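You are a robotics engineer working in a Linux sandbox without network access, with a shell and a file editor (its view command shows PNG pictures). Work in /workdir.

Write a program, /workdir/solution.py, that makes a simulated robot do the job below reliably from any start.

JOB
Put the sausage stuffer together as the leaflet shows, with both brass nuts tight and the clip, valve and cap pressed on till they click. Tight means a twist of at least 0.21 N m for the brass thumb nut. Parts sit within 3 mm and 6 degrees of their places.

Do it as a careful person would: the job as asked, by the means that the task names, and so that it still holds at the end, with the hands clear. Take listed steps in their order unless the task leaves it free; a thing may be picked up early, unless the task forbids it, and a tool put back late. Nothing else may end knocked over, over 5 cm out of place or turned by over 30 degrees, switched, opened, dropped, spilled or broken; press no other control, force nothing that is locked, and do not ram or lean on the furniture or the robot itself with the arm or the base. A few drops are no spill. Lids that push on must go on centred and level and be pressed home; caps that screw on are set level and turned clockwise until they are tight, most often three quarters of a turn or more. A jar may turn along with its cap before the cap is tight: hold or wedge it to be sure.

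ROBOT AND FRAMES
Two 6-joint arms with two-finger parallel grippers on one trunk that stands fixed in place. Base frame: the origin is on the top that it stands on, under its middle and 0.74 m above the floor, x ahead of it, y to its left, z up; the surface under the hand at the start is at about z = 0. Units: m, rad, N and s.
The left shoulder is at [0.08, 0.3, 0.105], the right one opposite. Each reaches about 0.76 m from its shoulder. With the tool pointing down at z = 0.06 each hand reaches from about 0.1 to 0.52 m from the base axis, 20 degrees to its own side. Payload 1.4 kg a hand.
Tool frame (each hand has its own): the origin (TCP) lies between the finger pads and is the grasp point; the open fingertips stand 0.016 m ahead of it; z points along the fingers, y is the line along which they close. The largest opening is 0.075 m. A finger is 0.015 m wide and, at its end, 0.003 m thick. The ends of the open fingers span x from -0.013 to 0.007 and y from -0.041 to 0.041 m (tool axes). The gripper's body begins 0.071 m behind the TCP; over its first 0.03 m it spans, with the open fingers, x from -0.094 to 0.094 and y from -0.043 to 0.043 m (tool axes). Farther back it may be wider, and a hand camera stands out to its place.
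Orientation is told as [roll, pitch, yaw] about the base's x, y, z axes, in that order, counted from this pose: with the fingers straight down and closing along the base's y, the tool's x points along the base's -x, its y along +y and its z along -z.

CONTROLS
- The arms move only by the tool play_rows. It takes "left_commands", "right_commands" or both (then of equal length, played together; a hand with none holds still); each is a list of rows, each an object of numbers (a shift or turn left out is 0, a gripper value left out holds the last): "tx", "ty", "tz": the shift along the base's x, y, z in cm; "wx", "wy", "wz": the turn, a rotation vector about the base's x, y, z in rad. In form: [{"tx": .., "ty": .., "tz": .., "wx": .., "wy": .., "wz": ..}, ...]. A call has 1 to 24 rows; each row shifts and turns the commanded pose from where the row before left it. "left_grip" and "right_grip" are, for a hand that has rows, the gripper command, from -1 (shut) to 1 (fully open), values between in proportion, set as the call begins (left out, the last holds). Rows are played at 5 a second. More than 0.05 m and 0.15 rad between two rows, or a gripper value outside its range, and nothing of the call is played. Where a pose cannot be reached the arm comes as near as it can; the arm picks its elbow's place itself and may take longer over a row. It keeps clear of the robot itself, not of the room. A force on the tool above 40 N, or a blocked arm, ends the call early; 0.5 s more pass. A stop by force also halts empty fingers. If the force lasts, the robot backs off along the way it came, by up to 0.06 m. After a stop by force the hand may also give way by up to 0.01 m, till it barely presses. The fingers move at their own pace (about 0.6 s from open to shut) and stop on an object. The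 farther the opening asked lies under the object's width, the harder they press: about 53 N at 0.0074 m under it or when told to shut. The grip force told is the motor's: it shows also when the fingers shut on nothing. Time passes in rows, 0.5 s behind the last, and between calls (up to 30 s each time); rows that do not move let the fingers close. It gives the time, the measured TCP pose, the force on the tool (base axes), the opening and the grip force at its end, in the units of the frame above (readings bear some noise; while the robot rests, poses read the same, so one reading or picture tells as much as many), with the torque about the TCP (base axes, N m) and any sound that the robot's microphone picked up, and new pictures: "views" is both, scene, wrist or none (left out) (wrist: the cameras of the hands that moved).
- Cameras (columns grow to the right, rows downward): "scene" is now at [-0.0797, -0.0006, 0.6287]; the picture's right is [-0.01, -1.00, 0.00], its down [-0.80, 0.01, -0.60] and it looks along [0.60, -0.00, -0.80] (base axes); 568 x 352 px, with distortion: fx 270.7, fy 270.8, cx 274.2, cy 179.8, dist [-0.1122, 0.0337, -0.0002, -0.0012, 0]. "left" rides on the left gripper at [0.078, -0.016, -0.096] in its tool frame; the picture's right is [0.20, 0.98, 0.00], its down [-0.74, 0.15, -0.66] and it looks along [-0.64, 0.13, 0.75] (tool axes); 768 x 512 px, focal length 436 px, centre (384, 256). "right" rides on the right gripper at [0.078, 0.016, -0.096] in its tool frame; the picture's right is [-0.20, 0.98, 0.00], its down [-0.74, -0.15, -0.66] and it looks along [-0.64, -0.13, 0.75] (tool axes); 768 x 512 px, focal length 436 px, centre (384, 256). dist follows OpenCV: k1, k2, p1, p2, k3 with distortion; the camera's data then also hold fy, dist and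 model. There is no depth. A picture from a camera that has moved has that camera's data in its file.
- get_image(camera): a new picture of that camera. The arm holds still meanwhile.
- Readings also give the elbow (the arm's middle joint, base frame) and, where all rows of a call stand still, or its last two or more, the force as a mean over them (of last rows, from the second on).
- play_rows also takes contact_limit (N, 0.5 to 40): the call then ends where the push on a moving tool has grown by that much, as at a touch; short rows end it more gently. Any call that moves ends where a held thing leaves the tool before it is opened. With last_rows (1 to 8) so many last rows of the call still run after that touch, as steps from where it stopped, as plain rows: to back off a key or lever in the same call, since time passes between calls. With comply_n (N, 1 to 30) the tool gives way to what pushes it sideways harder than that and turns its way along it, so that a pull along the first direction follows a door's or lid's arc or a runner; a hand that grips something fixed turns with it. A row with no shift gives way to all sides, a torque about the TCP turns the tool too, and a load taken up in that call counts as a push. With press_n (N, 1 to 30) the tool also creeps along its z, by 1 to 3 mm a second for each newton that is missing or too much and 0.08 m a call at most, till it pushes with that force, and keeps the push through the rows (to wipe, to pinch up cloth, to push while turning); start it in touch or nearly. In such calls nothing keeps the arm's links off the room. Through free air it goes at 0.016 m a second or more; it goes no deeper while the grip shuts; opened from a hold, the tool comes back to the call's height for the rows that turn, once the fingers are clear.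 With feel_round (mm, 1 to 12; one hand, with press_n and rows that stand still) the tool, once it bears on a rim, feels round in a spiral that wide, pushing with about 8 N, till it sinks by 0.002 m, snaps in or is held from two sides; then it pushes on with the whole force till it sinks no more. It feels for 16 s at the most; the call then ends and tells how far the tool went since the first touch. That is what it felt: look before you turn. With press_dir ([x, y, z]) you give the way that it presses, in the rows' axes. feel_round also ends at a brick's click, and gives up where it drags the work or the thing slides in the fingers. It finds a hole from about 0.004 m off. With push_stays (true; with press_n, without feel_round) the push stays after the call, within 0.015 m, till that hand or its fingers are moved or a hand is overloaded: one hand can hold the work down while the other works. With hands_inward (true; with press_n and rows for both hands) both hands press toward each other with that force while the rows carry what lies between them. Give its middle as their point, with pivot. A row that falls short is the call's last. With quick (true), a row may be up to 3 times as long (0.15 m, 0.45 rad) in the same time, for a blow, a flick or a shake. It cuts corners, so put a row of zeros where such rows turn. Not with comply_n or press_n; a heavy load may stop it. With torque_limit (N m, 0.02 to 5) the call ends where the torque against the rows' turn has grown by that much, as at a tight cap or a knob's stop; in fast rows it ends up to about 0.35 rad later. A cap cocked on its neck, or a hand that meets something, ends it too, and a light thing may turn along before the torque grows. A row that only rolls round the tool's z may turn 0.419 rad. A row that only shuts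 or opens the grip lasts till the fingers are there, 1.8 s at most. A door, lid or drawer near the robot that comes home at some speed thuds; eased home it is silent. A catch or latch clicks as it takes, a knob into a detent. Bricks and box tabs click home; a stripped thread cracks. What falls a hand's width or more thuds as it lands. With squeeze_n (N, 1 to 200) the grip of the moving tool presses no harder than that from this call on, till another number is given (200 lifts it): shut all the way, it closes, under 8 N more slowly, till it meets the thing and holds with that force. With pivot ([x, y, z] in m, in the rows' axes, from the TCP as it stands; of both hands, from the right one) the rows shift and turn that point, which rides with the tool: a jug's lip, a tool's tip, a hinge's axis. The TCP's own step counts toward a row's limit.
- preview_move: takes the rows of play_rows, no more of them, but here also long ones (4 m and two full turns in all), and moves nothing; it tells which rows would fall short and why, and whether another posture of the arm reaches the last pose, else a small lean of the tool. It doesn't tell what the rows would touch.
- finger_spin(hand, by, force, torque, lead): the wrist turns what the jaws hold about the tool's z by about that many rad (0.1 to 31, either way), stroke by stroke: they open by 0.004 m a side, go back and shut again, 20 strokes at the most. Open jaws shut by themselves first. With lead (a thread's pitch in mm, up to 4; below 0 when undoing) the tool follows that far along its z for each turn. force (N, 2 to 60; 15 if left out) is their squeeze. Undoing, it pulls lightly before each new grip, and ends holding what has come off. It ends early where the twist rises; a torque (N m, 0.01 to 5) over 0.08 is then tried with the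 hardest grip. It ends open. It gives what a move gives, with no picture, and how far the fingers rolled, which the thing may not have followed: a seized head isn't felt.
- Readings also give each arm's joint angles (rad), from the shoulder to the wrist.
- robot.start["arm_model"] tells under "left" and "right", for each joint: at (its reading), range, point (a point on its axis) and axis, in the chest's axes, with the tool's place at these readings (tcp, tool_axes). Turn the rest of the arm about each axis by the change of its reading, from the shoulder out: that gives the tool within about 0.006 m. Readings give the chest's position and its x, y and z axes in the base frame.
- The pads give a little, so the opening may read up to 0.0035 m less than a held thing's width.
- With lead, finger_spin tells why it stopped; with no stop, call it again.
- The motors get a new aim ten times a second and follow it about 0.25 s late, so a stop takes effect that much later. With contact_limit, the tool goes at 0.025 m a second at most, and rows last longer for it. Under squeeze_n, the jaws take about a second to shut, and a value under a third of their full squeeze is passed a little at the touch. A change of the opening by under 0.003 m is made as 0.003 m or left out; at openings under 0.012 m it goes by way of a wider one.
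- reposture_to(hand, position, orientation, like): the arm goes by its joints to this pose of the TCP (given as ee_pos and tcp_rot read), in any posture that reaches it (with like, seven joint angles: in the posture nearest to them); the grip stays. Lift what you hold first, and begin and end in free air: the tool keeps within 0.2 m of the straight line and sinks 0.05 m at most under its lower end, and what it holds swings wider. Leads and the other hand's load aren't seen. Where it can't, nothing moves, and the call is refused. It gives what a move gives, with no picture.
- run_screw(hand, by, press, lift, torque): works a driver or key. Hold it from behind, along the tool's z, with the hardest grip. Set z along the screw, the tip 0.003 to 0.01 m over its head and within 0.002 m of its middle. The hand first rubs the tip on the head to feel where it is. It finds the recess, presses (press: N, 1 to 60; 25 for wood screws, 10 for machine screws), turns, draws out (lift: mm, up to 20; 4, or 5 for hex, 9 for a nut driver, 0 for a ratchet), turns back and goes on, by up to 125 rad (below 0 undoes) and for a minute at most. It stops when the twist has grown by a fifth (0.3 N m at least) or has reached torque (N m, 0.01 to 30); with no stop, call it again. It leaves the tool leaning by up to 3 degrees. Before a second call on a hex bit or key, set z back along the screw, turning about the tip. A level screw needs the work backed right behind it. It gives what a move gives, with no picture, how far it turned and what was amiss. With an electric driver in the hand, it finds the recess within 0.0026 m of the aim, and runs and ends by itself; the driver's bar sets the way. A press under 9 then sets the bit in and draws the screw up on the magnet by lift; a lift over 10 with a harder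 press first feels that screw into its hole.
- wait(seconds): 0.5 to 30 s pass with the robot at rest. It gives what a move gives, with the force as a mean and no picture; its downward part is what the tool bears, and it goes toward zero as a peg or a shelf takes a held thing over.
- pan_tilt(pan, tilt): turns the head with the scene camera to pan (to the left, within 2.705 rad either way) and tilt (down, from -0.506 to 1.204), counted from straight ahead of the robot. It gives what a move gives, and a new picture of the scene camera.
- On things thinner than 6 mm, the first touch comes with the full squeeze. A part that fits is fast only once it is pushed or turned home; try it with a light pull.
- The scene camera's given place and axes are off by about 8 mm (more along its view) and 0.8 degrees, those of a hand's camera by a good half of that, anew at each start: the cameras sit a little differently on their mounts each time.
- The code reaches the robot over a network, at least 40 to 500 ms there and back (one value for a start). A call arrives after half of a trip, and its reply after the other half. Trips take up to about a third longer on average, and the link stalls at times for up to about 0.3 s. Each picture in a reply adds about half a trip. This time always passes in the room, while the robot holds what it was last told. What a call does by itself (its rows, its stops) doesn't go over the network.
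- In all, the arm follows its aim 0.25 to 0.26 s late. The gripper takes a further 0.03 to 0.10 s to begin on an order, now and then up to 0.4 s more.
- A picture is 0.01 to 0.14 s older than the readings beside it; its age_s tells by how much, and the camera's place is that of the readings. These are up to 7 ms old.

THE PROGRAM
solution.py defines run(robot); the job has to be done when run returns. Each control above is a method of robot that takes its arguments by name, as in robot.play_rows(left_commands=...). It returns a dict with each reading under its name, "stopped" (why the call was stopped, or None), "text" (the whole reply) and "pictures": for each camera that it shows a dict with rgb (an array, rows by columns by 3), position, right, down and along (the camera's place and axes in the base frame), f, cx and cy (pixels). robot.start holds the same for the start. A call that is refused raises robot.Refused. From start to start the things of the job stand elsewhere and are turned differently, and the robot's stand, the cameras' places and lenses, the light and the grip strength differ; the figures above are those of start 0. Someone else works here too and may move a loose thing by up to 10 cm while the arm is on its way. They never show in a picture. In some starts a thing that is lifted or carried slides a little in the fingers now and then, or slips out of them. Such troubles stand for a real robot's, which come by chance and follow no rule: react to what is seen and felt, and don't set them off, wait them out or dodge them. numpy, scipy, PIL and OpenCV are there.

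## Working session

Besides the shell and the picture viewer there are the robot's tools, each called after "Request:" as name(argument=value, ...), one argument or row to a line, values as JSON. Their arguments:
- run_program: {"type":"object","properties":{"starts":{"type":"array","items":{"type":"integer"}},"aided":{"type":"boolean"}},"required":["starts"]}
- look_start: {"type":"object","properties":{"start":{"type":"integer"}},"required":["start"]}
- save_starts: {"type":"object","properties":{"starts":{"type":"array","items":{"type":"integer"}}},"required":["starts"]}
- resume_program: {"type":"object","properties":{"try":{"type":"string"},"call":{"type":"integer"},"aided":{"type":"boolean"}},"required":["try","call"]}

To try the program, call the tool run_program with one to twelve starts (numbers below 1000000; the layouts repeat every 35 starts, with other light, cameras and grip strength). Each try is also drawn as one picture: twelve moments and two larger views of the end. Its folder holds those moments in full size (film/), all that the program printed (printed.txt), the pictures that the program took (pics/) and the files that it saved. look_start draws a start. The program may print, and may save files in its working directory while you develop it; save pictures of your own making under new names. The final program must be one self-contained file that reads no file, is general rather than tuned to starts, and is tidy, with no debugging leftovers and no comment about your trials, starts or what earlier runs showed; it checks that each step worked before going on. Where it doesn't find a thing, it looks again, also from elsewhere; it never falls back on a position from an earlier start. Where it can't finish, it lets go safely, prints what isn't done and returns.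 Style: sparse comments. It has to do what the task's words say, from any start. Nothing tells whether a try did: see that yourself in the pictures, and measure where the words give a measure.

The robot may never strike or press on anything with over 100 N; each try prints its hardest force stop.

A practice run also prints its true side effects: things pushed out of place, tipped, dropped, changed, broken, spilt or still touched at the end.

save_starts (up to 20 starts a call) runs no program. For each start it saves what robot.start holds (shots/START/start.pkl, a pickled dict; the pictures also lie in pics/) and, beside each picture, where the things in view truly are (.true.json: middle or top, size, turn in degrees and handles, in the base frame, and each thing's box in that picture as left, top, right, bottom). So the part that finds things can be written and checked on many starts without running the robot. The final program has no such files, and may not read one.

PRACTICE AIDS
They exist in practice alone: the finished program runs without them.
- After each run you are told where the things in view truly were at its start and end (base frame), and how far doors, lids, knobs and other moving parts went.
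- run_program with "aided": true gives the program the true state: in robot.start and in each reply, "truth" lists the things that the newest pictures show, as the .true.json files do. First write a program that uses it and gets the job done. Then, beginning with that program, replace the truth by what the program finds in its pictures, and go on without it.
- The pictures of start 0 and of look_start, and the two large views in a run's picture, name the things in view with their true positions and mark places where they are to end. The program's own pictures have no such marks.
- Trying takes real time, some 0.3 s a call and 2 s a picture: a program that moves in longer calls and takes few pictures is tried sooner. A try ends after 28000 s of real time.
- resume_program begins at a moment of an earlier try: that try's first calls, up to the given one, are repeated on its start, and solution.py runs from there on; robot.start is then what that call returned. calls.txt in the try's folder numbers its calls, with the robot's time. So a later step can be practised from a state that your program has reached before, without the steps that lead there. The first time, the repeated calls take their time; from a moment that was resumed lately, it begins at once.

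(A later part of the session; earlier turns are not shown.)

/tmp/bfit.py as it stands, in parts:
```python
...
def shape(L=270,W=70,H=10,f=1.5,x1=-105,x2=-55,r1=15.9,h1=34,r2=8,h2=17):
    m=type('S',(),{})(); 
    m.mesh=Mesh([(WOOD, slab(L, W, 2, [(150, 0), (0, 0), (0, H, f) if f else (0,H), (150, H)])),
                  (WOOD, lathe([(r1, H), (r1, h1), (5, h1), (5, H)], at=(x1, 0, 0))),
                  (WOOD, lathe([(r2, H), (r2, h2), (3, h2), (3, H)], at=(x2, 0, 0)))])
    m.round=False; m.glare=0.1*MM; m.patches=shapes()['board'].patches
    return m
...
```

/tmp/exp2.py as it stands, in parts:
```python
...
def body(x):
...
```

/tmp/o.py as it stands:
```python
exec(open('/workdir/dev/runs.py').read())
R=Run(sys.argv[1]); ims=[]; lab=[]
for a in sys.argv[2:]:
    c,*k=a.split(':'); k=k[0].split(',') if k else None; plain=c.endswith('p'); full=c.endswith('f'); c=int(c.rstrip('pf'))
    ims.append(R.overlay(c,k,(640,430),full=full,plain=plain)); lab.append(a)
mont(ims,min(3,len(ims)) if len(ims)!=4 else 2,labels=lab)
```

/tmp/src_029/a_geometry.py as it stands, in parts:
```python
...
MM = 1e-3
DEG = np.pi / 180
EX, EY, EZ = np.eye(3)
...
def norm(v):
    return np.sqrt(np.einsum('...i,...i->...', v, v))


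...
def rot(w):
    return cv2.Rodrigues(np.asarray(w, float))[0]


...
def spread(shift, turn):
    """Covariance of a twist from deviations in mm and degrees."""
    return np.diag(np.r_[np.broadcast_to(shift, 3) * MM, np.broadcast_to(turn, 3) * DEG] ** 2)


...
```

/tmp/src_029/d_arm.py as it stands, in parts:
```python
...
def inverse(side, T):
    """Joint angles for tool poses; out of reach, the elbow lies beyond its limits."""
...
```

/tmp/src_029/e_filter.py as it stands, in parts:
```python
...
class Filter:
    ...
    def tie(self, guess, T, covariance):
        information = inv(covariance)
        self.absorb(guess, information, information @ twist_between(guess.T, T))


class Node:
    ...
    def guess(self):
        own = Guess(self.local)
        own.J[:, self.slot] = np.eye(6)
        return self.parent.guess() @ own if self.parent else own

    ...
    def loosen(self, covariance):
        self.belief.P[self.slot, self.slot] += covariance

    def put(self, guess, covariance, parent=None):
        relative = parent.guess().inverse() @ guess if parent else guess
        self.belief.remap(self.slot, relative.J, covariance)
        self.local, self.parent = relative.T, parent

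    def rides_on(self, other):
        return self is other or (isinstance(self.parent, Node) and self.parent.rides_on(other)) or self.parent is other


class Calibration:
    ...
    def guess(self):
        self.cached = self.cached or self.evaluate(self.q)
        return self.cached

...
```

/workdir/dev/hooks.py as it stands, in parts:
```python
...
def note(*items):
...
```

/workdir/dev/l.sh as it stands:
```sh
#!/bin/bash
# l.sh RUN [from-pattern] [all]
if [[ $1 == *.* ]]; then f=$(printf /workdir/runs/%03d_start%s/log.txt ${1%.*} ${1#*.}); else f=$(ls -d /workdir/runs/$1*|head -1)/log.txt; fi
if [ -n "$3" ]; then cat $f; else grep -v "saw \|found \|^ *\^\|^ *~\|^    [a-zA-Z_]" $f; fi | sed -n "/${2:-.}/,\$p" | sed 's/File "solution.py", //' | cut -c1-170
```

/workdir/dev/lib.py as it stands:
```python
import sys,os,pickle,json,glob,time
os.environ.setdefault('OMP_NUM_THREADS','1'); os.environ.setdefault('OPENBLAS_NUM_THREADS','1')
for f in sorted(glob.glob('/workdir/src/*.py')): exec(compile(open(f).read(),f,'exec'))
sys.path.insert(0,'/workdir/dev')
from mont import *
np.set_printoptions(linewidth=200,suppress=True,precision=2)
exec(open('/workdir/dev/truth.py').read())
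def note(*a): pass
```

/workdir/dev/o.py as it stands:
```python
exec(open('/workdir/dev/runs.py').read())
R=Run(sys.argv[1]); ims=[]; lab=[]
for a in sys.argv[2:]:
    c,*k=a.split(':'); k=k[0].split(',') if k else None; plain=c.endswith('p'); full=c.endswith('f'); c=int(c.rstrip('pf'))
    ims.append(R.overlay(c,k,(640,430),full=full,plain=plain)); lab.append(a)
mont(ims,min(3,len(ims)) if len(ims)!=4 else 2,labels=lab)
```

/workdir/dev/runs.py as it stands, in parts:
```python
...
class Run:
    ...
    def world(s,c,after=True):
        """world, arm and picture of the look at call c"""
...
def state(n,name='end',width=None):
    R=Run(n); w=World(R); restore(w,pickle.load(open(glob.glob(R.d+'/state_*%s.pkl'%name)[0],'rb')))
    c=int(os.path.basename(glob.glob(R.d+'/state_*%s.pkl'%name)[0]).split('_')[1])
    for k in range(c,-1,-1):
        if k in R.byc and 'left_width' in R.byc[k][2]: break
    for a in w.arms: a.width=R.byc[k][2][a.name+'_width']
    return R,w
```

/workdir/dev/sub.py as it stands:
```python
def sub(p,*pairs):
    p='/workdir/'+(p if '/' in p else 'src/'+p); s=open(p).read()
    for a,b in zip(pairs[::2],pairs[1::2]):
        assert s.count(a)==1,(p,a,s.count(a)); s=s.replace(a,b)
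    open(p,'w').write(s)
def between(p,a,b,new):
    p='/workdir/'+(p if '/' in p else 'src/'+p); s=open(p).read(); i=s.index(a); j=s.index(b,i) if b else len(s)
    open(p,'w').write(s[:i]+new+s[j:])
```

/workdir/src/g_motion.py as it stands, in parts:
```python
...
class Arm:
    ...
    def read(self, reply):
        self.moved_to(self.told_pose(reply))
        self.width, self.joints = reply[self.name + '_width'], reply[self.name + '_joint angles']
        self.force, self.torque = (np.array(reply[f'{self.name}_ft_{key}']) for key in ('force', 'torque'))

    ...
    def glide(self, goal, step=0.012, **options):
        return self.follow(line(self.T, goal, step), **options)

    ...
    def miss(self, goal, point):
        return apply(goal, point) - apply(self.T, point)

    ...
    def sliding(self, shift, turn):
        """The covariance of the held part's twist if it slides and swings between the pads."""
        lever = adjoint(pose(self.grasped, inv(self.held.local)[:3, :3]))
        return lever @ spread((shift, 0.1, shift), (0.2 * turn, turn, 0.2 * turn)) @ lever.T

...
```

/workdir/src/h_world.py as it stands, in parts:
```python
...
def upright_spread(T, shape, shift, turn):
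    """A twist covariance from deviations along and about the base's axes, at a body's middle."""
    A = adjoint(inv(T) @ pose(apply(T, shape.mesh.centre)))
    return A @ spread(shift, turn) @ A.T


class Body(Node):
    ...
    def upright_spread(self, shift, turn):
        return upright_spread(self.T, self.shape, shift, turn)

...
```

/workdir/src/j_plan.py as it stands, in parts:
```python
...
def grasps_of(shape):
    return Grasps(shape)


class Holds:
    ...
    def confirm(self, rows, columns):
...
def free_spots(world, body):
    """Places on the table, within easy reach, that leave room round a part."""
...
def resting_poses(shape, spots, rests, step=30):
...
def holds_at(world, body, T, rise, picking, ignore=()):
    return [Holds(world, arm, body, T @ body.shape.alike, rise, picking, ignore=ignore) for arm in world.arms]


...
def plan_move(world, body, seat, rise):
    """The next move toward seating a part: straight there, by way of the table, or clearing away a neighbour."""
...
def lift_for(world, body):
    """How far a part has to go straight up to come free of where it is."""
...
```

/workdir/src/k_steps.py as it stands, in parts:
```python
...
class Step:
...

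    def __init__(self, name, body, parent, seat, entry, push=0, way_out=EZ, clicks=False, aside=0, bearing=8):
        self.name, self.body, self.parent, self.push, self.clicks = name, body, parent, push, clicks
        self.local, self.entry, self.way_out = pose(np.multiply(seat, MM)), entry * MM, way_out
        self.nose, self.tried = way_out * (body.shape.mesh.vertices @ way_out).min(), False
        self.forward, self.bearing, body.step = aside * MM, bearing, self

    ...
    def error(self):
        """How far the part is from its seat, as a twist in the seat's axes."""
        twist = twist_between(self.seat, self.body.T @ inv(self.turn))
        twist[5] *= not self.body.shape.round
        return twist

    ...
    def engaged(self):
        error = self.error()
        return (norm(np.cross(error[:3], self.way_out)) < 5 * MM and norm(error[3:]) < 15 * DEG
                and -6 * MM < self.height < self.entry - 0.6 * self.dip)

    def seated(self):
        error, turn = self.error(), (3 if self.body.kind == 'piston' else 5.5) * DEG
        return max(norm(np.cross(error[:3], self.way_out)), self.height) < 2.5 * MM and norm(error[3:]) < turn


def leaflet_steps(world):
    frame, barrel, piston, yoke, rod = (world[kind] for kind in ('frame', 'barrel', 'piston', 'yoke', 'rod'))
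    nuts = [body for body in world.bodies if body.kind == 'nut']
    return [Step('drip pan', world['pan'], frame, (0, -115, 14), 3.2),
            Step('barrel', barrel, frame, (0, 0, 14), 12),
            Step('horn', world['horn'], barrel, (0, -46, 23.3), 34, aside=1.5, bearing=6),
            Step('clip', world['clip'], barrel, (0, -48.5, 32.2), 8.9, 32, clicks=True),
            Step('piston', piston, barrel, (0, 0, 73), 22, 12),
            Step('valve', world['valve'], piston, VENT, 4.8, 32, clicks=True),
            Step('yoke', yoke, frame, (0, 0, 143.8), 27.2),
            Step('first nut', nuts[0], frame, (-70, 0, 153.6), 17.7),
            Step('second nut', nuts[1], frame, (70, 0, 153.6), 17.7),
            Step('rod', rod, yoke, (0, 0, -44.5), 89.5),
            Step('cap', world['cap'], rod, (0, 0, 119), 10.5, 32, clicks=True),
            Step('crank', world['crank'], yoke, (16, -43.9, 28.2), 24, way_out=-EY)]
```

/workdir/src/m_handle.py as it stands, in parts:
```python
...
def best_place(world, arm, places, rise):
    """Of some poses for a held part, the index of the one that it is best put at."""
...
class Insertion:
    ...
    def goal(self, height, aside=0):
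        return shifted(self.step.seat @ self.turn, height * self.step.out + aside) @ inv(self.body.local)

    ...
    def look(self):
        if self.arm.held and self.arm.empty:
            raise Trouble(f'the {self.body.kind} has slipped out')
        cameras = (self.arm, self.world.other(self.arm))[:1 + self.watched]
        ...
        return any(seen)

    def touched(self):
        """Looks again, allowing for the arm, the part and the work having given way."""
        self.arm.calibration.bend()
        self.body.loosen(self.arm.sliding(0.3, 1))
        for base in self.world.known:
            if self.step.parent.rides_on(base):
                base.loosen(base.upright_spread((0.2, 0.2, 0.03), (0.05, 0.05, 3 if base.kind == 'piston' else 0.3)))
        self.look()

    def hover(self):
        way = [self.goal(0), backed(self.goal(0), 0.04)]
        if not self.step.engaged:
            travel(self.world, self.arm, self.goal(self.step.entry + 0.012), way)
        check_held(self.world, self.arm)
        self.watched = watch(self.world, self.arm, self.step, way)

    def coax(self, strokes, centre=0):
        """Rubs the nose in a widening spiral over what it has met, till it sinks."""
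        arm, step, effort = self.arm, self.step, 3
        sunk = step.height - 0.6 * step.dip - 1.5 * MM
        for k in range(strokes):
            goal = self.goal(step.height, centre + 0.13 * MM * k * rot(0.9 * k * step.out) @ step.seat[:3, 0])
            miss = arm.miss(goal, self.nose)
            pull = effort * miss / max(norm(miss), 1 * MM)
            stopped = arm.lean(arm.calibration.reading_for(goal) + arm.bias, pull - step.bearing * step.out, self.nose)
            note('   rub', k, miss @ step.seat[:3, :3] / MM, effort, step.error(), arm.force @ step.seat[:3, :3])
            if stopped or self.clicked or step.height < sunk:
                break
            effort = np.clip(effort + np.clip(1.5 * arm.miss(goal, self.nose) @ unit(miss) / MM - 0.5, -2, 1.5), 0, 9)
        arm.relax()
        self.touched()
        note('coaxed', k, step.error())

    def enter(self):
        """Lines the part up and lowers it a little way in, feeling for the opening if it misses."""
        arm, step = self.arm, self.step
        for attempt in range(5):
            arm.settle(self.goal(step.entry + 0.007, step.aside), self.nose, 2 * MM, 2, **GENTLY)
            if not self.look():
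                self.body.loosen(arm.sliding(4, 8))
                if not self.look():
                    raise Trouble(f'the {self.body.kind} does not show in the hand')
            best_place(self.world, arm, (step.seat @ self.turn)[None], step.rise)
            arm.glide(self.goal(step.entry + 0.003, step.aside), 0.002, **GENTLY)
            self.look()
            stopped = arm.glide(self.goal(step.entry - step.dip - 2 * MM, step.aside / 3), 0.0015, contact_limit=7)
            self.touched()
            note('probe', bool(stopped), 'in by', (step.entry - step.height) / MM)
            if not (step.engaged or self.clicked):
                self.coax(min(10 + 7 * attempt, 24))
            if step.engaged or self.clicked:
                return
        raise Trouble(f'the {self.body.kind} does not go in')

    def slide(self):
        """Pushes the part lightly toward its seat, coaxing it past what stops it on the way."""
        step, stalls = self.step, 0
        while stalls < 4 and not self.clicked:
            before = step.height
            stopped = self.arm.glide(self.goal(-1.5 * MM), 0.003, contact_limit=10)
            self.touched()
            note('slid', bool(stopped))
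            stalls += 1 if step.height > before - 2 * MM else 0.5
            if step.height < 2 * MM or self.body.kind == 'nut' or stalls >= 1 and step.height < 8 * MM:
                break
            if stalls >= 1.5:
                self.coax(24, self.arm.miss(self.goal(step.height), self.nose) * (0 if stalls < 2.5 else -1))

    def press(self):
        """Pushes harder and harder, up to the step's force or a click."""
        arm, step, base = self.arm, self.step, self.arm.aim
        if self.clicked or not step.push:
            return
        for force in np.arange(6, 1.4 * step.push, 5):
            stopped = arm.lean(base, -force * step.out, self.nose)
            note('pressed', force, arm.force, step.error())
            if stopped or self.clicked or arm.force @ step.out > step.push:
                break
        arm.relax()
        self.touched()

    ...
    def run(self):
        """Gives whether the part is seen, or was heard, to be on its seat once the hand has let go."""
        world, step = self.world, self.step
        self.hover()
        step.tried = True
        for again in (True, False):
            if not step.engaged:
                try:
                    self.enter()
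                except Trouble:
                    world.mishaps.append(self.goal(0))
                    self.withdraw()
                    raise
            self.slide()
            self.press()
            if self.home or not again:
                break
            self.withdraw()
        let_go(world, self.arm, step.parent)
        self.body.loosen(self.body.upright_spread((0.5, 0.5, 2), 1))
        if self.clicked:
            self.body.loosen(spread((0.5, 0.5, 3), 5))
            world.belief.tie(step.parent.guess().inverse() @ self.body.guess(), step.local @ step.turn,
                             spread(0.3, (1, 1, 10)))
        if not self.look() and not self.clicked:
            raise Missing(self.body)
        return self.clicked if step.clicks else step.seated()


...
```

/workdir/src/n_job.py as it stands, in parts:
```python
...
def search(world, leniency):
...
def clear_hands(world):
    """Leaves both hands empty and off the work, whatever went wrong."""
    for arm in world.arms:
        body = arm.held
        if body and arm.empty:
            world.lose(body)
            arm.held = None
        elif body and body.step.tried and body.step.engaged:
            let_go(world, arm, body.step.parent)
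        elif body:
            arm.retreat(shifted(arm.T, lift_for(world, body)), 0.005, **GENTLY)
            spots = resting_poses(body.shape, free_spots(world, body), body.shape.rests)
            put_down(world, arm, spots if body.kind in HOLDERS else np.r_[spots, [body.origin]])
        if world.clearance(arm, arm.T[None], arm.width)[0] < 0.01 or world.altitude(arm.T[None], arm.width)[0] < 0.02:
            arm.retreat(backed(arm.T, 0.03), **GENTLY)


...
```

```bash
cd /workdir; awk -F'[# ]' '$2>=254 && $2<=302' runs/031_start0/log.txt | grep -E "rub|look barrel" | cut -c1-150 | sed 's/ \+/ /g'; echo; awk -F'[# ]' '$2>=186 && $2<=209' runs/031_start9/log.txt | grep -v "cand\|reply" | cut -c1-150| sed 's/ \+/ /g'
```

```text
#254 399s look barrel [1.8 0.8 14.1 | -0.0 -0.1 0.1]
#255 402s rub 0 [-0.02 -0.46 -0. ] 3 [1.3 0.4 13.6 | 0.1 0.2 -0.0] [-7.32 6.04 -0.21]
#256 403s rub 1 [ 0.49 0.06 -0. ] 2.55 [1.6 0.7 13.6 | 0.1 0.2 0.0] [-5.55 4. 0.39]
#257 405s rub 2 [ 0.06 -0.07 -0. ] 2.30 [1.4 1.2 12.9 | 0.1 0.1 0.1] [-3.68 1.97 2.39]
#258 406s rub 3 [-0.03 -0.65 -0. ] 2.71 [0.9 0.1 12.9 | -0.0 0.1 -0.0] [1.14 1.23 4.91]
#259 407s rub 4 [ 0.42 0.05 -0. ] 1.50 [0.8 0.2 12.6 | -0.0 0.1 -0.1] [ 0.39 -0.1 5.8 ]
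#260 409s rub 5 [ 0.78 -0.43 -0. ] 1.67 [1.5 -0.1 13.4 | 0.1 0.1 -0.1] [ 1.91 -1.05 9.2 ]
#261 410s rub 6 [ 0.71 -0.12 -0. ] 1.39 [1.2 0.0 13.5 | 0.2 0.2 -0.1] [-8.37 4.81 -1.22]
#262 412s rub 7 [ 1.41 0.37 -0. ] 2.43 [2.7 0.7 13.9 | 0.1 0.1 0.1] [-8.84 4. -3.42]
#263 413s rub 8 [-0.34 0.49 -0. ] 1.72 [1.9 1.4 12.9 | 0.2 0.2 0.1] [-2.96 1.39 1.59]
#264 414s rub 9 [-0.46 0.09 -0. ] 0.56 [2.0 1.7 12.6 | 0.0 -0.0 0.2] [ 2.9 -3.42 8.1 ]
#265 416s rub 10 [-1.43 -0.79 -0. ] 0.79 [1.5 0.6 12.7 | -0.0 -0.1 0.0] [ 4.49 -3.36 8.51]
#266 417s rub 11 [-0.95 -0.84 -0. ] 1.18 [1.2 -0.5 12.9 | 0.1 -0.1 -0.1] [-6.53 6.17 1.39]
#267 418s rub 12 [ 0.3 -0.61 -0. ] 1.17 [1.0 -0.8 13.1 | 0.2 0.0 -0.2] [-4. 2.45 3.99]
#268 420s rub 13 [ 1.82 -0.09 -0. ] 1.40 [2.3 0.3 13.3 | 0.3 0.1 0.0] [-7.28 5.05 -0.61]
#269 421s rub 14 [ 1.31 0.18 -0. ] 1.87 [2.7 1.6 13.0 | 0.1 0.0 0.2] [ 2.41 -3.73 8.4 ]
#270 422s rub 15 [ 0.2 0.31 -0. ] 2.40 [2.5 1.7 12.7 | 0.0 -0.1 0.2] [ 4.38 -3.06 8.31]
#271 424s rub 16 [-1.27 0.65 -0. ] 2.51 [1.8 1.9 12.4 | -0.1 -0.1 0.2] [ 3.94 -4.48 6.8 ]
#274 425s look barrel [2.6 0.5 13.8 | -0.3 -0.4 0.2]
#277 427s look barrel [-0.9 0.2 19.0 | 0.1 0.2 -0.1]
#280 430s look barrel [-1.5 0.8 14.2 | 0.2 0.4 -0.1]
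#284 433s look barrel [-1.4 0.8 12.9 | -0.3 1.8 0.1]
#285 436s rub 0 [ 1.17 -0.83 -0. ] 3 [1.2 0.7 12.3 | 0.2 -0.0 -0.1] [ 4.74 -1.44 6.41]
#286 437s rub 1 [-1.12 -0.61 -0. ] 1.64 [0.4 0.2 11.7 | 0.1 -0.1 -0.2] [ 5.48 -0.02 8.82]
#287 439s rub 2 [-0.42 0.02 -0. ] 1.61 [0.6 -0.2 11.4 | 0.1 -0.1 -0.3] [-4.27 4.65 1.4 ]
#288 440s rub 3 [-0.92 0.37 -0. ] 2.08 [0.8 0.1 11.0 | 0.0 -0.2 -0.2] [ 3.63 -1.49 8.71]
#289 441s rub 4 [-1.24 -0.37 -0. ] 3.17 [0.5 -0.1 11.3 | 0.1 -0.1 -0.2] [-0.02 2.89 6.91]
#290 443s rub 5 [-0.61 -0.54 -0. ] 4.07 [0.4 -0.6 11.8 | 0.1 -0.0 -0.3] [5.46 0.48 9.82]
#291 444s rub 6 [ 0.12 0.04 -0. ] 4.14 [1.1 -0.4 11.5 | 0.2 -0.1 -0.2] [-5.97 4.59 1.09]
#292 445s rub 7 [-0.23 0.46 -0. ] 2.66 [2.9 1.4 10.7 | 0.2 -0.4 0.1] [ 5.4 -3.32 7.91]
#293 447s rub 8 [-2.28 -0.55 -0. ] 1.65 [3.5 1.2 10.4 | 0.0 -0.5 0.1] [-0.07 1.39 5. ]
#294 448s rub 9 [-3.76 -0.03 -0. ] 3.15 [2.9 0.7 9.9 | 0.0 -0.5 0.0] [-2.76 4.2 2.6 ]
#295 450s rub 10 [-3.99 -0.12 -0. ] 4.65 [1.9 0.4 10.0 | 0.1 -0.5 -0.1] [-2.99 4.99 3.1 ]
#296 451s rub 11 [-3.13 -1.03 -0. ] 6.15 [0.8 -1.3 9.9 | 0.0 -0.4 0.0] [-1.89 7.73 3.81]
#297 452s rub 12 [-1.07 -0.25 -0. ] 7.65 [-0.3 -1.0 10.0 | 0.1 -0.3 0.2] [2.91 1.99 7.71]
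#298 454s rub 13 [ 1.41 -0.3 -0. ] 7.31 [7.5 -1.8 8.8 | 0.1 -0.9 0.5] [-10.11 6.46 -8.42]
#301 454s look barrel [-0.0 -1.4 9.3 | 0.2 3.4 0.6]

#186 396s saw frame sup 0.69 col 0.59 len 2513 sur 5.1 [-0.1 -0.1 0.0 | -0.0 0.0 0.0]
#186 396s saw pan sup 0.47 col 0.60 len 328 sur 0.5 [-0.3 0.1 0.5 | 0.0 -0.1 0.1]
#186 396s look drip pan [1.5 -2.3 8.1 | -0.2 -0.1 0.2]
#188 398s saw frame sup 0.69 col 0.80 len 3032 sur 3.8 [-0.0 -0.0 -0.0 | -0.0 -0.0 -0.0]
#188 398s saw pan sup 0.59 col 0.55 len 1327 sur 1.6 [0.0 0.0 0.0 | -0.1 0.2 -0.1]
#189 398s saw frame sup 0.69 col 0.60 len 2500 sur 3.3 [-0.0 -0.0 0.0 | 0.0 0.0 0.0]
#189 398s saw pan sup 0.47 col 0.63 len 331 sur 1.6 [-0.2 0.1 0.3 | 0.0 -0.1 0.1]
#189 398s look drip pan [1.4 -0.7 6.3 | 0.1 0.1 -0.0]
#192 402s saw frame sup 0.68 col 0.80 len 2944 sur 3.0 [0.0 0.0 -0.0 | -0.0 0.0 -0.0]
#192 402s saw pan sup 0.55 col 0.63 len 1325 sur 4.5 [-0.0 -0.1 -0.0 | 0.1 0.2 0.1]
#193 402s saw frame sup 0.70 col 0.60 len 2493 sur 2.5 [-0.1 -0.0 0.0 | 0.0 -0.0 0.1]
#193 402s saw pan sup 0.60 col 0.63 len 269 sur 0.3 [-0.0 0.1 0.0 | 0.0 0.1 0.1]
#193 402s look drip pan [1.8 -0.9 2.6 | 0.2 -0.4 0.2]
#193 402s probe True in by 0.64
#194 405s rub 0 [-0.37 -0.16 0. ] 3 [0.5 -1.0 1.9 | -0.1 0.0 0.1] [-2.89 -1.34 6.7 ]
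#195 407s rub 1 [1.08 0.09 0. ] 1.13 [1.2 -0.9 0.5 | -0.1 0.0 0.0] [-1.79 -1.93 5.1 ]
#196 408s rub 2 [0.2 0.11 0. ] 1.13 [0.8 -0.4 0.5 | -0.1 0.1 -0.0] [-3.31 1.45 7.9 ]
#197 410s rub 3 [ 0.27 -0.45 0. ] 1.13 [1.1 -0.3 0.5 | -0.1 0.0 -0.1] [-1.11 0.67 7.6 ]
#198 411s rub 4 [-0.11 -1.03 0. ] 1.44 [1.2 -0.9 0.0 | -0.1 -0.0 -0.0] [ 5.02 -3.17 4.99]
#200 412s saw frame sup 0.68 col 0.80 len 2931 sur 0.7 [0.0 0.0 -0.0 | -0.0 0.0 -0.0]
#200 412s saw pan sup 0.54 col 0.53 len 1183 sur 3.8 [-0.5 -0.1 -0.2 | 0.1 0.3 0.0]
#201 412s saw frame sup 0.69 col 0.61 len 2510 sur 2.0 [-0.0 -0.0 0.0 | 0.0 -0.0 0.0]
#201 412s saw pan sup 0.59 col 0.67 len 270 sur 4.9 [-0.4 0.3 0.3 | -0.0 0.6 0.0]
#201 412s look drip pan [2.2 -0.6 0.6 | 0.0 -1.1 0.1]
#201 412s coaxed 4 [2.2 -0.6 0.6 | 0.0 -1.1 0.1]
#204 415s saw frame sup 0.69 col 0.81 len 3159 sur 1.9 [-0.0 -0.0 -0.0 | -0.0 -0.0 0.0]
#204 415s saw pan sup 0.55 col 0.55 len 1323 sur 6.9 [-0.0 -0.1 0.2 | -0.0 1.3 -0.0]
#205 415s saw frame sup 0.69 col 0.60 len 2495 sur 1.5 [-0.0 0.0 0.0 | 0.0 -0.0 0.0]
#205 415s saw pan sup 0.60 col 0.65 len 268 sur 0.3 [-0.2 -0.0 0.2 | 0.0 0.1 -0.0]
#205 415s look drip pan [1.4 0.6 2.1 | 0.4 -1.6 -0.2]
#205 415s slid True
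#208 421s saw frame sup 0.69 col 0.82 len 3634 sur 2.6 [0.0 -0.0 0.0 | -0.0 -0.0 -0.0]
#208 421s saw pan sup 0.67 col 0.76 len 1233 sur 2.1 [-0.4 -0.0 -0.4 | 0.0 1.3 -0.1]
#209 421s saw frame sup 0.68 col 0.62 len 2541 sur 1.1 [-0.0 -0.0 0.0 | 0.0 -0.0 0.0]
#209 421s saw pan sup 0.61 col 0.69 len 326 sur 0.4 [0.3 -0.0 -0.6 | 0.0 -0.0 -0.0]
#209 421s MISSED rod sup 0.26 col 0.48 len 129 sur 0.7 
#209 421s look drip pan [1.5 0.6 1.0 | 0.3 -2.9 -0.3]
#209 421s ===== barrel
```

```bash
cd /workdir; awk -F'[# ]' '$2>=286 && $2<=331' runs/031_start4/log.txt | grep -E "rub|look horn|reply" | cut -c1-170 | sed 's/ \+/ /g' | awk 'NR<14 || NR%4==0'; python3 dev/o.py 31.4 297:horn 298:horn 328:horn 329:horn
```

```text
#286 561s look horn [-0.1 -1.0 28.6 | 3.2 0.0 0.3]
#287 565s reply: stopped in row 6 (left hand): the force on the tool changed by as much as was asked
#290 566s look horn [-0.3 -0.3 22.4 | 4.6 0.0 -0.3]
#291 570s reply: stopped in row 6 (left hand): the force on the tool changed by as much as was asked
#294 571s look horn [0.4 -0.2 15.9 | 2.9 -0.3 -0.4]
#295 575s reply: stopped in row 4 (left hand): the force on the tool changed by as much as was asked
#298 576s look horn [0.5 0.2 16.3 | 2.7 0.0 -0.5]
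#299 580s rub 0 [-0.49 -0.64 -0.02] 3 [-0.8 -0.3 16.6 | 0.6 0.6 -0.4] [-2.19 -8.03 7.76]
#300 581s rub 1 [ 0.95 0.26 -0. ] 1.53 [0.2 0.9 16.9 | 0.8 0.4 -0.4] [-4.82 -7.33 6.36]
#301 583s rub 2 [-0.18 -0.81 -0. ] 0.60 [0.1 0.8 16.6 | 0.7 0.3 -0.3] [-0.77 -6.17 7.67]
#302 585s rub 3 [-0.42 -0.73 -0. ] 1.09 [-0.0 0.8 16.9 | 0.5 0.4 -0.3] [ 3.14 -1.33 11.1 ]
#303 586s rub 4 [-0.39 -1.07 -0. ] 1.66 [-0.4 0.2 16.6 | 0.5 0.4 -0.4] [ 0.77 -2. 7.09]
#304 588s rub 5 [ 0.32 -0.94 -0. ] 1.92 [-0.4 0.5 16.6 | 0.5 0.4 -0.3] [-2.89 -5.55 5.67]
#307 593s rub 8 [-0.55 0.22 -0. ] 4.00 [-0.3 1.6 17.3 | 0.5 0.6 -0.3] [ 1.09 -5.09 7.28]
#311 600s rub 12 [ 0.59 -2.32 -0. ] 4.16 [-0.6 0.4 16.1 | 0.4 0.4 -0.4] [ 0.8 2.08 11.41]
#315 606s rub 16 [-0.6 0.32 -0. ] 3.08 [-0.7 3.2 17.2 | 0.3 0.6 -0.3] [-0.74 -6.77 7.17]
#319 613s rub 20 [ 0.73 -1.58 -0. ] 5.89 [1.8 -0.9 15.7 | 0.6 0.3 -0.8] [-7.64 -4.44 5.97]
#325 619s look horn [0.7 -1.0 18.0 | 1.1 3.4 1.8]
#331 630s rub 1 [1.22 0.58 0.02] 2.50 [0.4 -2.3 17.6 | 0.3 1.0 0.2] [-3.07 -8.96 6.25]
```

View /tmp/m.png

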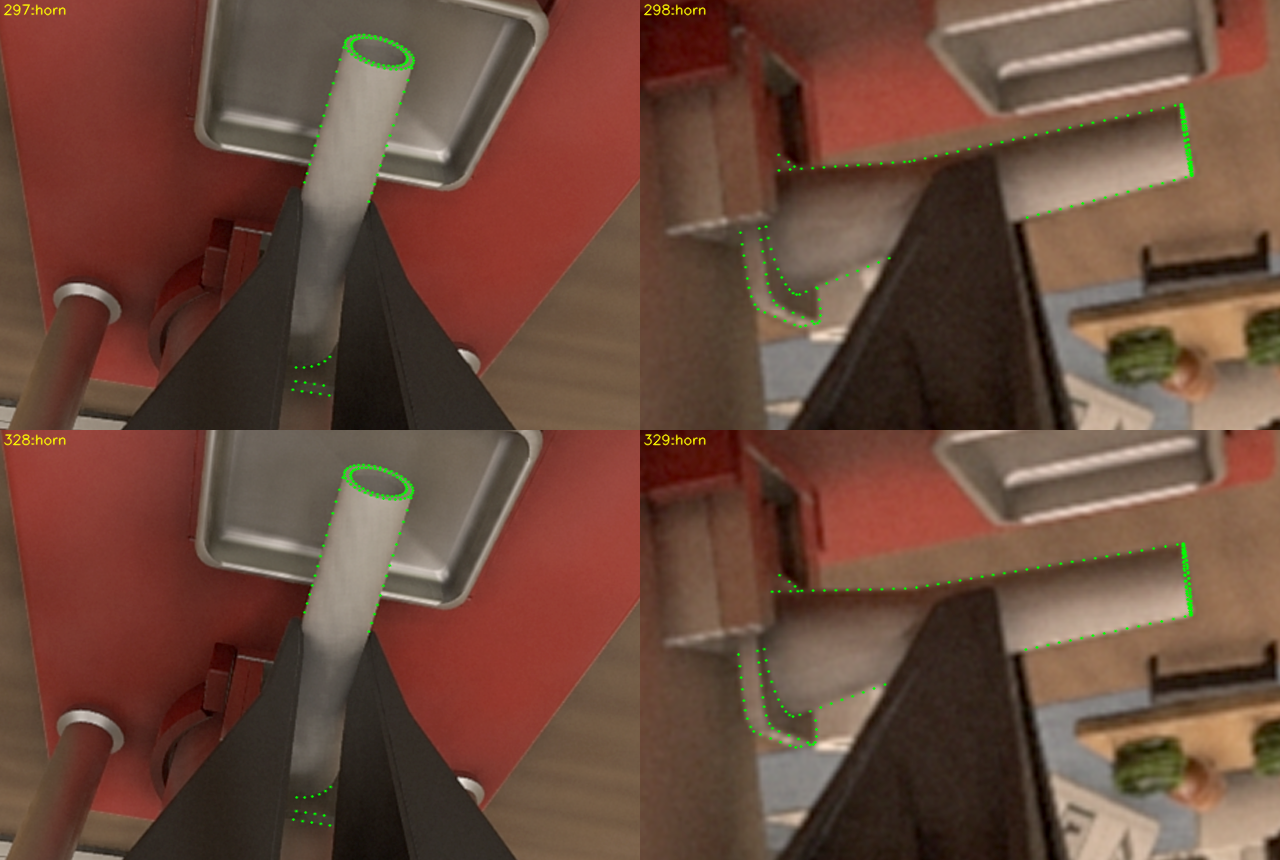

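```bash
cd /workdir; cat > dev/finals.py <<'EOF'
"""finals.py RUN... : the last estimated error of each step"""
import sys,glob,re,collections
out=collections.defaultdict(list)
for n in sys.argv[1:]:
  for d in sorted(glob.glob('/workdir/runs/%03d_start*'%int(n)),key=lambda d:int(d.split('start')[1])):
    step=last=None
    for l in list(open(d+'/log.txt'))+['===== end']:
        if '=====' in l:
            if last: out[step].append(last)
            step=l.split('=====')[1].strip(); last=None
        m=re.search(r's look .*?\[([-\d. ]+)\|([-\d. ]+)\]',l)
        if m:
            v=[float(x) for x in (m[1]+m[2]).split()]
            if step=='crank': v=[v[0],v[2],-v[1],v[3],v[5],v[4]]
            last='%s:%.1f/%.1f/%.1f/%.0f'%(d.split('start')[1],(v[0]**2+v[1]**2)**.5,v[2],(v[3]**2+v[4]**2)**.5,v[5])
for k,v in out.items(): print(k,' '.join(v))
EOF
python3 dev/finals.py 29 31
```

```text
drip pan 0:1.0/-0.2/0.1/-0 1:1.0/-0.2/0.4/0 2:0.3/-0.8/0.5/0 3:0.9/0.0/0.2/0 4:0.8/-0.1/0.6/0 5:0.8/-0.6/0.5/0 6:0.4/-0.9/0.8/0 7:0.9/-0.3/0.5/-0 8:0.9/0.0/1.2/-0 9:0.6/-1.0/0.4/0 10:0.6/0.2/0.4/1 11:0.4/-0.7/0.5/0 0:0.5/0.2/0.6/0 3:0.6/-0.3/0.5/-0 4:1.4/1.7/2.9/-0 9:1.6/1.0/2.9/-0
barrel 0:0.8/-0.3/0.2/-0 1:1.2/-1.1/0.2/-0 2:0.3/-0.8/0.1/-0 3:1.2/-0.3/0.4/-0 4:0.4/-0.7/0.1/0 5:1.2/-0.6/0.0/-0 6:1.4/-0.7/0.2/1 7:0.7/-0.6/0.2/-0 9:1.5/-0.3/0.3/-1 10:0.9/-0.2/0.1/1 11:0.9/-0.7/0.2/2 0:0.9/-0.4/0.2/-1 3:1.1/-0.4/0.6/1 4:1.4/-0.7/0.1/0 9:1.2/-0.6/0.2/-0
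horn 0:1.2/-0.2/0.2/-0 1:1.6/0.4/1.8/-0 2:0.2/-0.7/0.7/-0 3:0.5/-0.5/0.2/0 4:3.2/40.5/2.8/-1 5:0.2/-0.5/0.6/1 6:0.2/-0.8/0.7/-0 7:0.6/-0.9/0.3/-0 8:0.6/-1.4/1.6/-0 9:0.5/-0.8/1.0/0 10:0.5/-0.8/0.4/0 11:0.1/-0.7/0.7/0 0:0.6/-0.7/0.2/1 3:0.2/0.2/1.0/0 4:0.3/-1.3/0.1/1 9:0.2/-0.3/1.7/-0
clip 1:0.5/0.5/0.4/0 2:0.1/0.6/0.5/-0 5:0.1/0.8/0.7/-0 6:0.3/0.5/0.6/-0 7:0.3/-0.0/0.9/1 8:0.2/0.3/0.4/-0 9:0.4/0.3/0.2/-1 10:0.1/0.7/0.7/-0 11:0.2/0.1/0.7/-0 0:0.2/0.5/0.8/0 3:0.2/0.4/0.7/-0 4:0.2/0.3/0.6/-0 9:0.2/0.5/0.3/0
piston 1:0.8/0.1/0.1/1 2:0.4/0.0/0.4/1 5:0.4/0.5/0.2/-1 6:0.5/0.3/0.2/0 7:0.7/-0.1/0.2/0 8:0.7/-0.1/0.2/0 9:0.6/-0.1/0.4/0 10:0.5/0.2/0.4/1 11:0.5/-0.2/0.1/-1
valve 1:0.4/-0.1/0.2/-0 2:0.2/0.2/0.6/-0 5:0.9/-0.2/0.3/-0 6:2.9/-0.9/0.3/-0 8:0.4/0.2/0.4/0 9:0.1/-0.0/0.0/-0 10:0.2/-0.5/0.4/0 11:0.2/-0.1/0.3/0
yoke 1:0.9/0.8/0.4/0 2:1.1/0.3/0.4/-0 5:1.3/1.2/0.4/0 6:0.3/0.5/0.4/-0 8:0.3/0.4/0.2/0 9:1.0/0.5/0.6/-0 10:0.5/-0.3/0.1/-0 11:0.4/0.1/0.1/-0
first nut 1:1.0/0.6/0.1/-0 2:0.7/0.6/0.2/-0 5:0.1/-0.1/0.1/0 6:0.9/0.8/0.1/-0 8:0.6/0.7/0.2/-0 9:2.2/2.3/0.8/-0 10:0.8/0.7/0.2/0 11:0.6/0.7/0.1/-0
second nut 1:1.0/0.6/0.2/0 2:0.9/0.3/0.3/-0 5:1.1/0.6/0.3/0 6:0.5/0.4/0.1/-0 8:1.0/0.5/0.3/0 9:1.1/1.1/0.4/-0 10:0.6/0.5/0.3/-0 11:1.0/0.7/0.1/0
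rod 1:1.2/-1.2/0.6/-0 2:1.3/-1.4/0.6/0 5:0.9/-0.2/0.4/-0 6:0.4/0.7/0.1/0 8:0.3/-1.7/0.2/0 9:0.9/22.4/1.2/-0 10:0.1/-1.8/0.1/-0 11:0.9/0.2/0.3/0
cap 1:0.4/0.4/0.2/0 2:0.3/0.2/0.2/-0 5:0.3/0.3/0.4/-0 6:0.2/0.1/0.1/-0 8:10.2/-3.6/2.0/0 10:0.5/0.3/0.8/-0 11:0.8/0.1/0.2/0
crank 1:0.2/0.5/0.4/4 2:0.3/0.3/0.4/4 5:1.7/0.0/0.4/3 6:0.4/0.3/0.3/4 8:1.3/0.2/0.3/3 10:0.4/0.4/0.4/4 11:0.4/0.4/0.2/4
```

```bash
cd /workdir; cat > /tmp/e3.py <<'EOF'
import sys; sys.path.insert(0,'dev')
from sub import *
between('src/m_handle.py','    def slide(self):','    def press(self):','''    def slide(self):
        """Pushes the part lightly toward its seat, coaxing it past what stops it on the way."""
        arm, step, stalls = self.arm, self.step, 0
        while not self.clicked:
            before = step.height
            stopped = arm.glide(self.goal(-1.5 * MM), 0.003, contact_limit=10)
            self.touched()
            note('slid', bool(stopped))
            if self.body.kind == 'nut' or (step.height < 6 * MM if step.push else step.seated()):
                break
            if step.height > before - 2 * MM:
                stalls += 1
                if stalls > (3 if step.height > 8 * MM else 1):
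                    break
                self.check_hold()
                self.coax(20, -arm.miss(self.goal(step.height), self.nose) * (stalls == 2))

''')
sub('src/m_handle.py',
'''            best_place(self.world, arm, (step.seat @ self.turn)[None], step.rise)
''','''            self.check_hold()
''',
'''    def hover(self):''','''    def check_hold(self):
        best_place(self.world, self.arm, (self.step.seat @ self.turn)[None], self.step.out * self.step.height)

    def hover(self):''',
'''        sunk = step.height - 0.6''','''        sunk = min(step.height, step.entry) - 0.6''',
'''0.13 * MM * k * rot(0.9 * k * step.out)''','''0.17 * MM * k * rot(0.8 * k * step.out)''',
'''self.coax(min(10 + 7 * attempt, 24))''','''self.coax(22 if attempt else 12)''',
'''            self.body.loosen(spread((0.5, 0.5, 3), 5))
            world.belief.tie(step.parent.guess().inverse() @ self.body.guess(), step.local @ step.turn,
                             spread(0.3, (1, 1, 10)))
''','''            self.body.put(step.parent.guess() @ (step.local @ self.turn), spread(0.4, 1), step.parent)
        self.unsettle()
''',
'''        self.body.loosen(self.arm.sliding(0.3, 1))
        for base in self.world.known:
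            if self.step.parent.rides_on(base):
                base.loosen(base.upright_spread((0.2, 0.2, 0.03), (0.05, 0.05, 3 if base.kind == 'piston' else 0.3)))
        self.look()
''','''        self.body.loosen(self.arm.sliding(0.3, 1))
        self.unsettle()
        self.look()
''',
'''    def touched(self):''','''    def unsettle(self):
        for base in self.world.known:
            if self.step.parent.rides_on(base):
                base.loosen(base.upright_spread((0.2, 0.2, 0.03), (0.05, 0.05, 3 if base.kind == 'piston' else 0.3)))

    def touched(self):''')
sub('src/k_steps.py',
'''clicks=False, aside=0, bearing=8):''','''clicks=False, aside=0, bearing=8,
                 askew=5.5):''',
'''self.forward, self.bearing, body.step = aside * MM, bearing, self''','''self.forward, self.bearing, self.askew, body.step = aside * MM, bearing, askew * DEG, self''',
'''        error, turn = self.error(), (3 if self.body.kind == 'piston' else 5.5) * DEG
        return max(norm(np.cross(error[:3], self.way_out)), self.height) < 2.5 * MM and norm(error[3:]) < turn
''','''        error = self.error()
        return (norm(np.cross(error[:3], self.way_out)) < 2.5 * MM and self.height < min(2.5 * MM, self.entry / 3)
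                and norm(error[3:]) < self.askew)
''',
'''(0, -115, 14), 3.2),''','''(0, -115, 14), 3.2, askew=2),''',
'''(0, 0, 73), 22, 12),''','''(0, 0, 73), 22, 12, askew=3),''')
sub('src/n_job.py','''        elif body and body.step.tried and body.step.engaged:''','''        elif body and body.step.engaged and body.step.height < max(body.step.entry - 0.01, 3 * MM):''')
EOF
python3 /tmp/e3.py; sed -n '/^def state/,$p' dev/runs.py; dev/l.sh 29.7 "= valve" | head -30
```

```text
def state(n,name='end',width=None):
    R=Run(n); w=World(R); restore(w,pickle.load(open(glob.glob(R.d+'/state_*%s.pkl'%name)[0],'rb')))
    c=int(os.path.basename(glob.glob(R.d+'/state_*%s.pkl'%name)[0]).split('_')[1])
    for k in range(c,-1,-1):
        if k in R.byc and 'left_width' in R.byc[k][2]: break
    for a in w.arms: a.width=R.byc[k][2][a.name+'_width']
    return R,w
#332 638s ===== valve
#333 638s move valve right True
#340 665s pick valve [-0.3 -0.1 -0.1 | 0.1 -0.0 -0.1] opening 28.00
#342 668s pick valve [-0.5 0.1 0.0 | 0.1 -0.1 -0.1] opening 28.00
#344 672s at grasp [ 0.95 -0.19 -0.26]
#345 673s width 12.30 14
#354 695s put down [ 0.04  0.45 -0.29]
#358 699s TROUBLE there is no way to take the valve
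#364 726s inspect valve left
#365 726s TROUBLE there is no way to take the valve
#368 744s inspect valve left
#369 744s TROUBLE there is no way to take the valve
#372 762s inspect valve left
#373 762s TROUBLE there is no way to take the valve
#376 780s inspect valve left
#377 780s TROUBLE there is no way to take the valve
#380 798s inspect valve left
#381 798s TROUBLE there is no way to take the valve
#381 798s Traceback (most recent call last):
  line 2794, in run
  line 2614, in run
  line 2761, in do_step
  line 2596, in do_step
  line 2579, in advance
<run_path>.Trouble: there is no way to take the valve
```

```bash
cd /workdir; cat > /tmp/v.py <<'EOF'
exec(open('/workdir/dev/runs.py').read())
import time
R,w=state('29.7','valve')
steps=leaflet_steps(w); st=steps[5]; b=st.body
print(b.T.round(3))
g=grasps_of(b.shape); print(len(g.poses))
lean=np.round(np.arctan2(g.poses[:,1,2],-g.poses[:,2,2])/DEG); print(np.unique(lean,return_counts=True))
picks=holds_at(w,b,b.T,lift_for(w,b),True); seats=holds_at(w,b,st.seat,st.rise,False)
def ok(H):
    out=set()
    for h in H:
        for _ in range(40):
            c=h.cost.min(0); cand=[k for L in np.unique(lean) for k in np.flatnonzero(lean==L)[np.argsort((c+g.costs)[lean==L])[:3]] if np.isfinite(c[k])]
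            cand=np.array(cand,int); rows=h.cost[:,cand].argmin(0)
            if h.checked[rows,cand].all(): break
            h.confirm(rows,cand)
        out|={(int(L),round(float((c+g.costs)[lean==L].min()),1)) for L in np.unique(lean) if np.isfinite(c[lean==L]).any()}
    d={}
    for L,c in out: d[L]=min(c,d.get(L,99))
    return sorted(d.items())
print('pick',ok(picks)); print('seat',ok(seats))
spots=free_spots(w,b); print(spots)
stops=resting_poses(b.shape,spots[:3],b.shape.rests[:1],60)
for T in stops[:12]: print(T[:2,3].round(2),T[:3,2].round(1),ok(holds_at(w,b,T,0.03*EZ,True)))
EOF
python3 /tmp/v.py
```

```text
[[ 0.98  0.17  0.    0.51]
 [ 0.17 -0.98  0.   -0.23]
 [ 0.   -0.   -1.    0.01]
 [ 0.    0.    0.    1.  ]]
1510
(array([-170., -160., -150., -140., -130., -120., -110., -100.,  -90.,  -80.,  -70.,  -60.,  -50.,  -40.,  -30.,  -20.,  -10.,    0.,   10.,   20.,   30.,   40.,   50.,   60.,   70.,   80.,   90.,
        100.,  110.,  120.,  130.,  140.,  150.,  160.,  170.,  180.]), array([51, 49, 48, 37, 36, 39, 38, 35, 36, 35, 38, 39, 36, 37, 47, 49, 51, 54, 51, 49, 48, 37, 36, 39, 38, 35, 36, 35, 38, 39, 36, 37, 47, 49, 51, 54]))
pick [(-170, 15.7), (-160, 16.2), (130, 11.4), (140, 9.1), (150, 10.3), (160, 11.4), (170, 12.7), (180, 17.9)]
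seat [(-80, 3.6), (-70, 2.7), (-60, 2.1), (-50, 1.6), (-40, 1.2), (-30, 1.1), (-20, 1.1), (20, 3.8), (30, 3.4), (40, 3.5), (50, 4.0), (60, 8.0)]
[[ 0.3   0.2   0.  ]
 [ 0.3   0.28  0.  ]
 [ 0.3   0.36  0.  ]
 [ 0.3  -0.14  0.  ]
 [ 0.38  0.3   0.  ]
 [ 0.38  0.22  0.  ]
 [ 0.38  0.38  0.  ]
 [ 0.22  0.38  0.  ]
 [ 0.22  0.2   0.  ]
 [ 0.18  0.12  0.  ]
 [ 0.18  0.02  0.  ]
 [ 0.18 -0.06  0.  ]]
[0.3  0.21] [ 0. -1.  0.] [(-130, 11.1), (-120, 9.7), (-110, 8.2), (-100, 6.6), (-90, 5.3), (-80, 5.0), (-70, 5.4), (60, 5.4), (80, 6.5), (90, 5.4), (100, 6.4), (110, 7.8), (120, 9.4), (130, 10.9)]
[0.3 0.2] [ 0.9 -0.5  0. ] [(-130, 11.4), (-120, 9.7), (-110, 8.2), (-100, 6.6), (-90, 5.3), (-80, 6.1)]
[0.3 0.2] [0.9 0.5 0. ] [(-130, 11.1), (-120, 9.7), (-110, 8.2), (-100, 6.6), (-90, 5.3), (-80, 5.1), (-70, 6.3), (100, 7.4), (110, 7.8), (120, 9.4)]
[0.3  0.19] [0. 1. 0.] [(-120, 9.7), (-100, 7.7), (-90, 5.3), (-80, 5.0), (-70, 4.9), (-60, 5.2), (-50, 5.1), (50, 5.3), (60, 5.4), (70, 5.3), (80, 5.1), (90, 5.3), (100, 6.5), (110, 8.3)]
[0.3 0.2] [-0.9  0.5  0. ] [(60, 5.4), (70, 5.3), (80, 5.1), (90, 5.3), (100, 7.1)]
[0.3 0.2] [-0.9 -0.5  0. ] [(-80, 5.7), (-70, 4.9), (-60, 5.2), (-50, 5.1), (50, 5.3), (60, 5.4), (70, 5.3), (80, 5.1), (90, 5.3), (100, 6.6), (110, 9.1)]
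[0.3  0.29] [ 0. -1.  0.] [(-120, 9.8), (-110, 8.2), (-100, 6.6), (-90, 5.3), (-80, 5.0), (-70, 4.9), (-60, 5.4), (-50, 6.1), (70, 5.5), (80, 5.1), (90, 5.3), (100, 6.4), (110, 7.8), (120, 9.4), (130, 11.0)]
[0.3  0.28] [ 0.9 -0.5  0. ] [(-130, 11.1), (-120, 9.7), (-110, 8.2), (-100, 6.6), (-90, 5.3), (-80, 5.4)]
[0.3  0.28] [0.9 0.5 0. ] [(-130, 11.1), (-120, 9.7), (-110, 8.2), (-100, 6.6), (-90, 5.3), (-80, 5.3), (130, 12.3)]
[0.3  0.27] [0. 1. 0.] [(-110, 8.3), (-100, 6.6), (-90, 5.3), (-80, 5.0), (-70, 4.9), (-60, 5.2), (-50, 5.3), (60, 5.6), (70, 5.3), (80, 5.1), (90, 5.3), (100, 6.4), (110, 7.8), (120, 9.6), (130, 11.8)]
[0.3  0.28] [-0.9  0.5  0. ] [(50, 5.3), (60, 5.4), (70, 5.3), (80, 5.1), (90, 5.3), (100, 6.8)]
[0.3  0.28] [-0.9 -0.5  0. ] [(-50, 6.1), (50, 5.3), (60, 5.4), (70, 5.3), (80, 5.1), (90, 5.3), (100, 6.7)]
```

```bash
cd /workdir; cat > /tmp/v.py <<'EOF'
exec(open('/workdir/dev/runs.py').read())
import time
for name in ('valve','end'):
    R,w=state('29.7',name)
    steps=leaflet_steps(w); st=steps[5]; b=st.body
    print(b.T[:3].round(3), len(b.rivals))
    _bl=best_leg
    def best_leg(*a):
        r=_bl(*a); print('%.1f'%r[0],end=' '); return r
    t=time.time(); m=plan_move(w,b,st.seat,st.rise); print(time.time()-t, m and m.stopover[:3].round(2))
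    best_leg=_bl
EOF
python3 /tmp/v.py; dev/l.sh 29.7 "= valve" all | sed -n '/#354/,/#358/p' | cut -c1-150 | head -20
```

```text
[[ 0.98  0.17  0.    0.51]
 [ 0.17 -0.98  0.   -0.23]
 [ 0.   -0.   -1.    0.01]] 0
inf 9.3 2.5 9.2 inf 9.2 inf 9.2 inf 9.2 inf 9.2 inf 9.2 inf 9.2 inf 12.290777444839478 [[ 1.    0.    0.    0.3 ]
 [ 0.   -1.   -0.    0.2 ]
 [ 0.    0.   -1.    0.02]]
[[ 0.5   0.87  0.    0.3 ]
 [ 0.87 -0.5   0.    0.2 ]
 [ 0.    0.   -1.    0.01]] 0
inf 8.9 2.5 inf 7.0 inf 7.5 inf 7.5 inf 7.4 inf 7.4 inf 7.4 inf 7.5 inf 8.3 inf 8.8 inf 7.5 inf 7.5 inf inf inf 8.2 inf inf inf 8.5 inf inf inf 8.1 inf inf inf 7.8 inf 8.0 inf inf inf 8.1 inf 8.1 inf 8.1 inf 8.2 11.048506259918213 None
#354 695s put down [ 0.04  0.45 -0.29]
#357 699s       saw valve sup 0.75 col 0.66 len 248 sur 2.0  [-0.8 -0.7 0.1 | -0.0 0.1 -0.0]
#358 699s TROUBLE there is no way to take the valve
```

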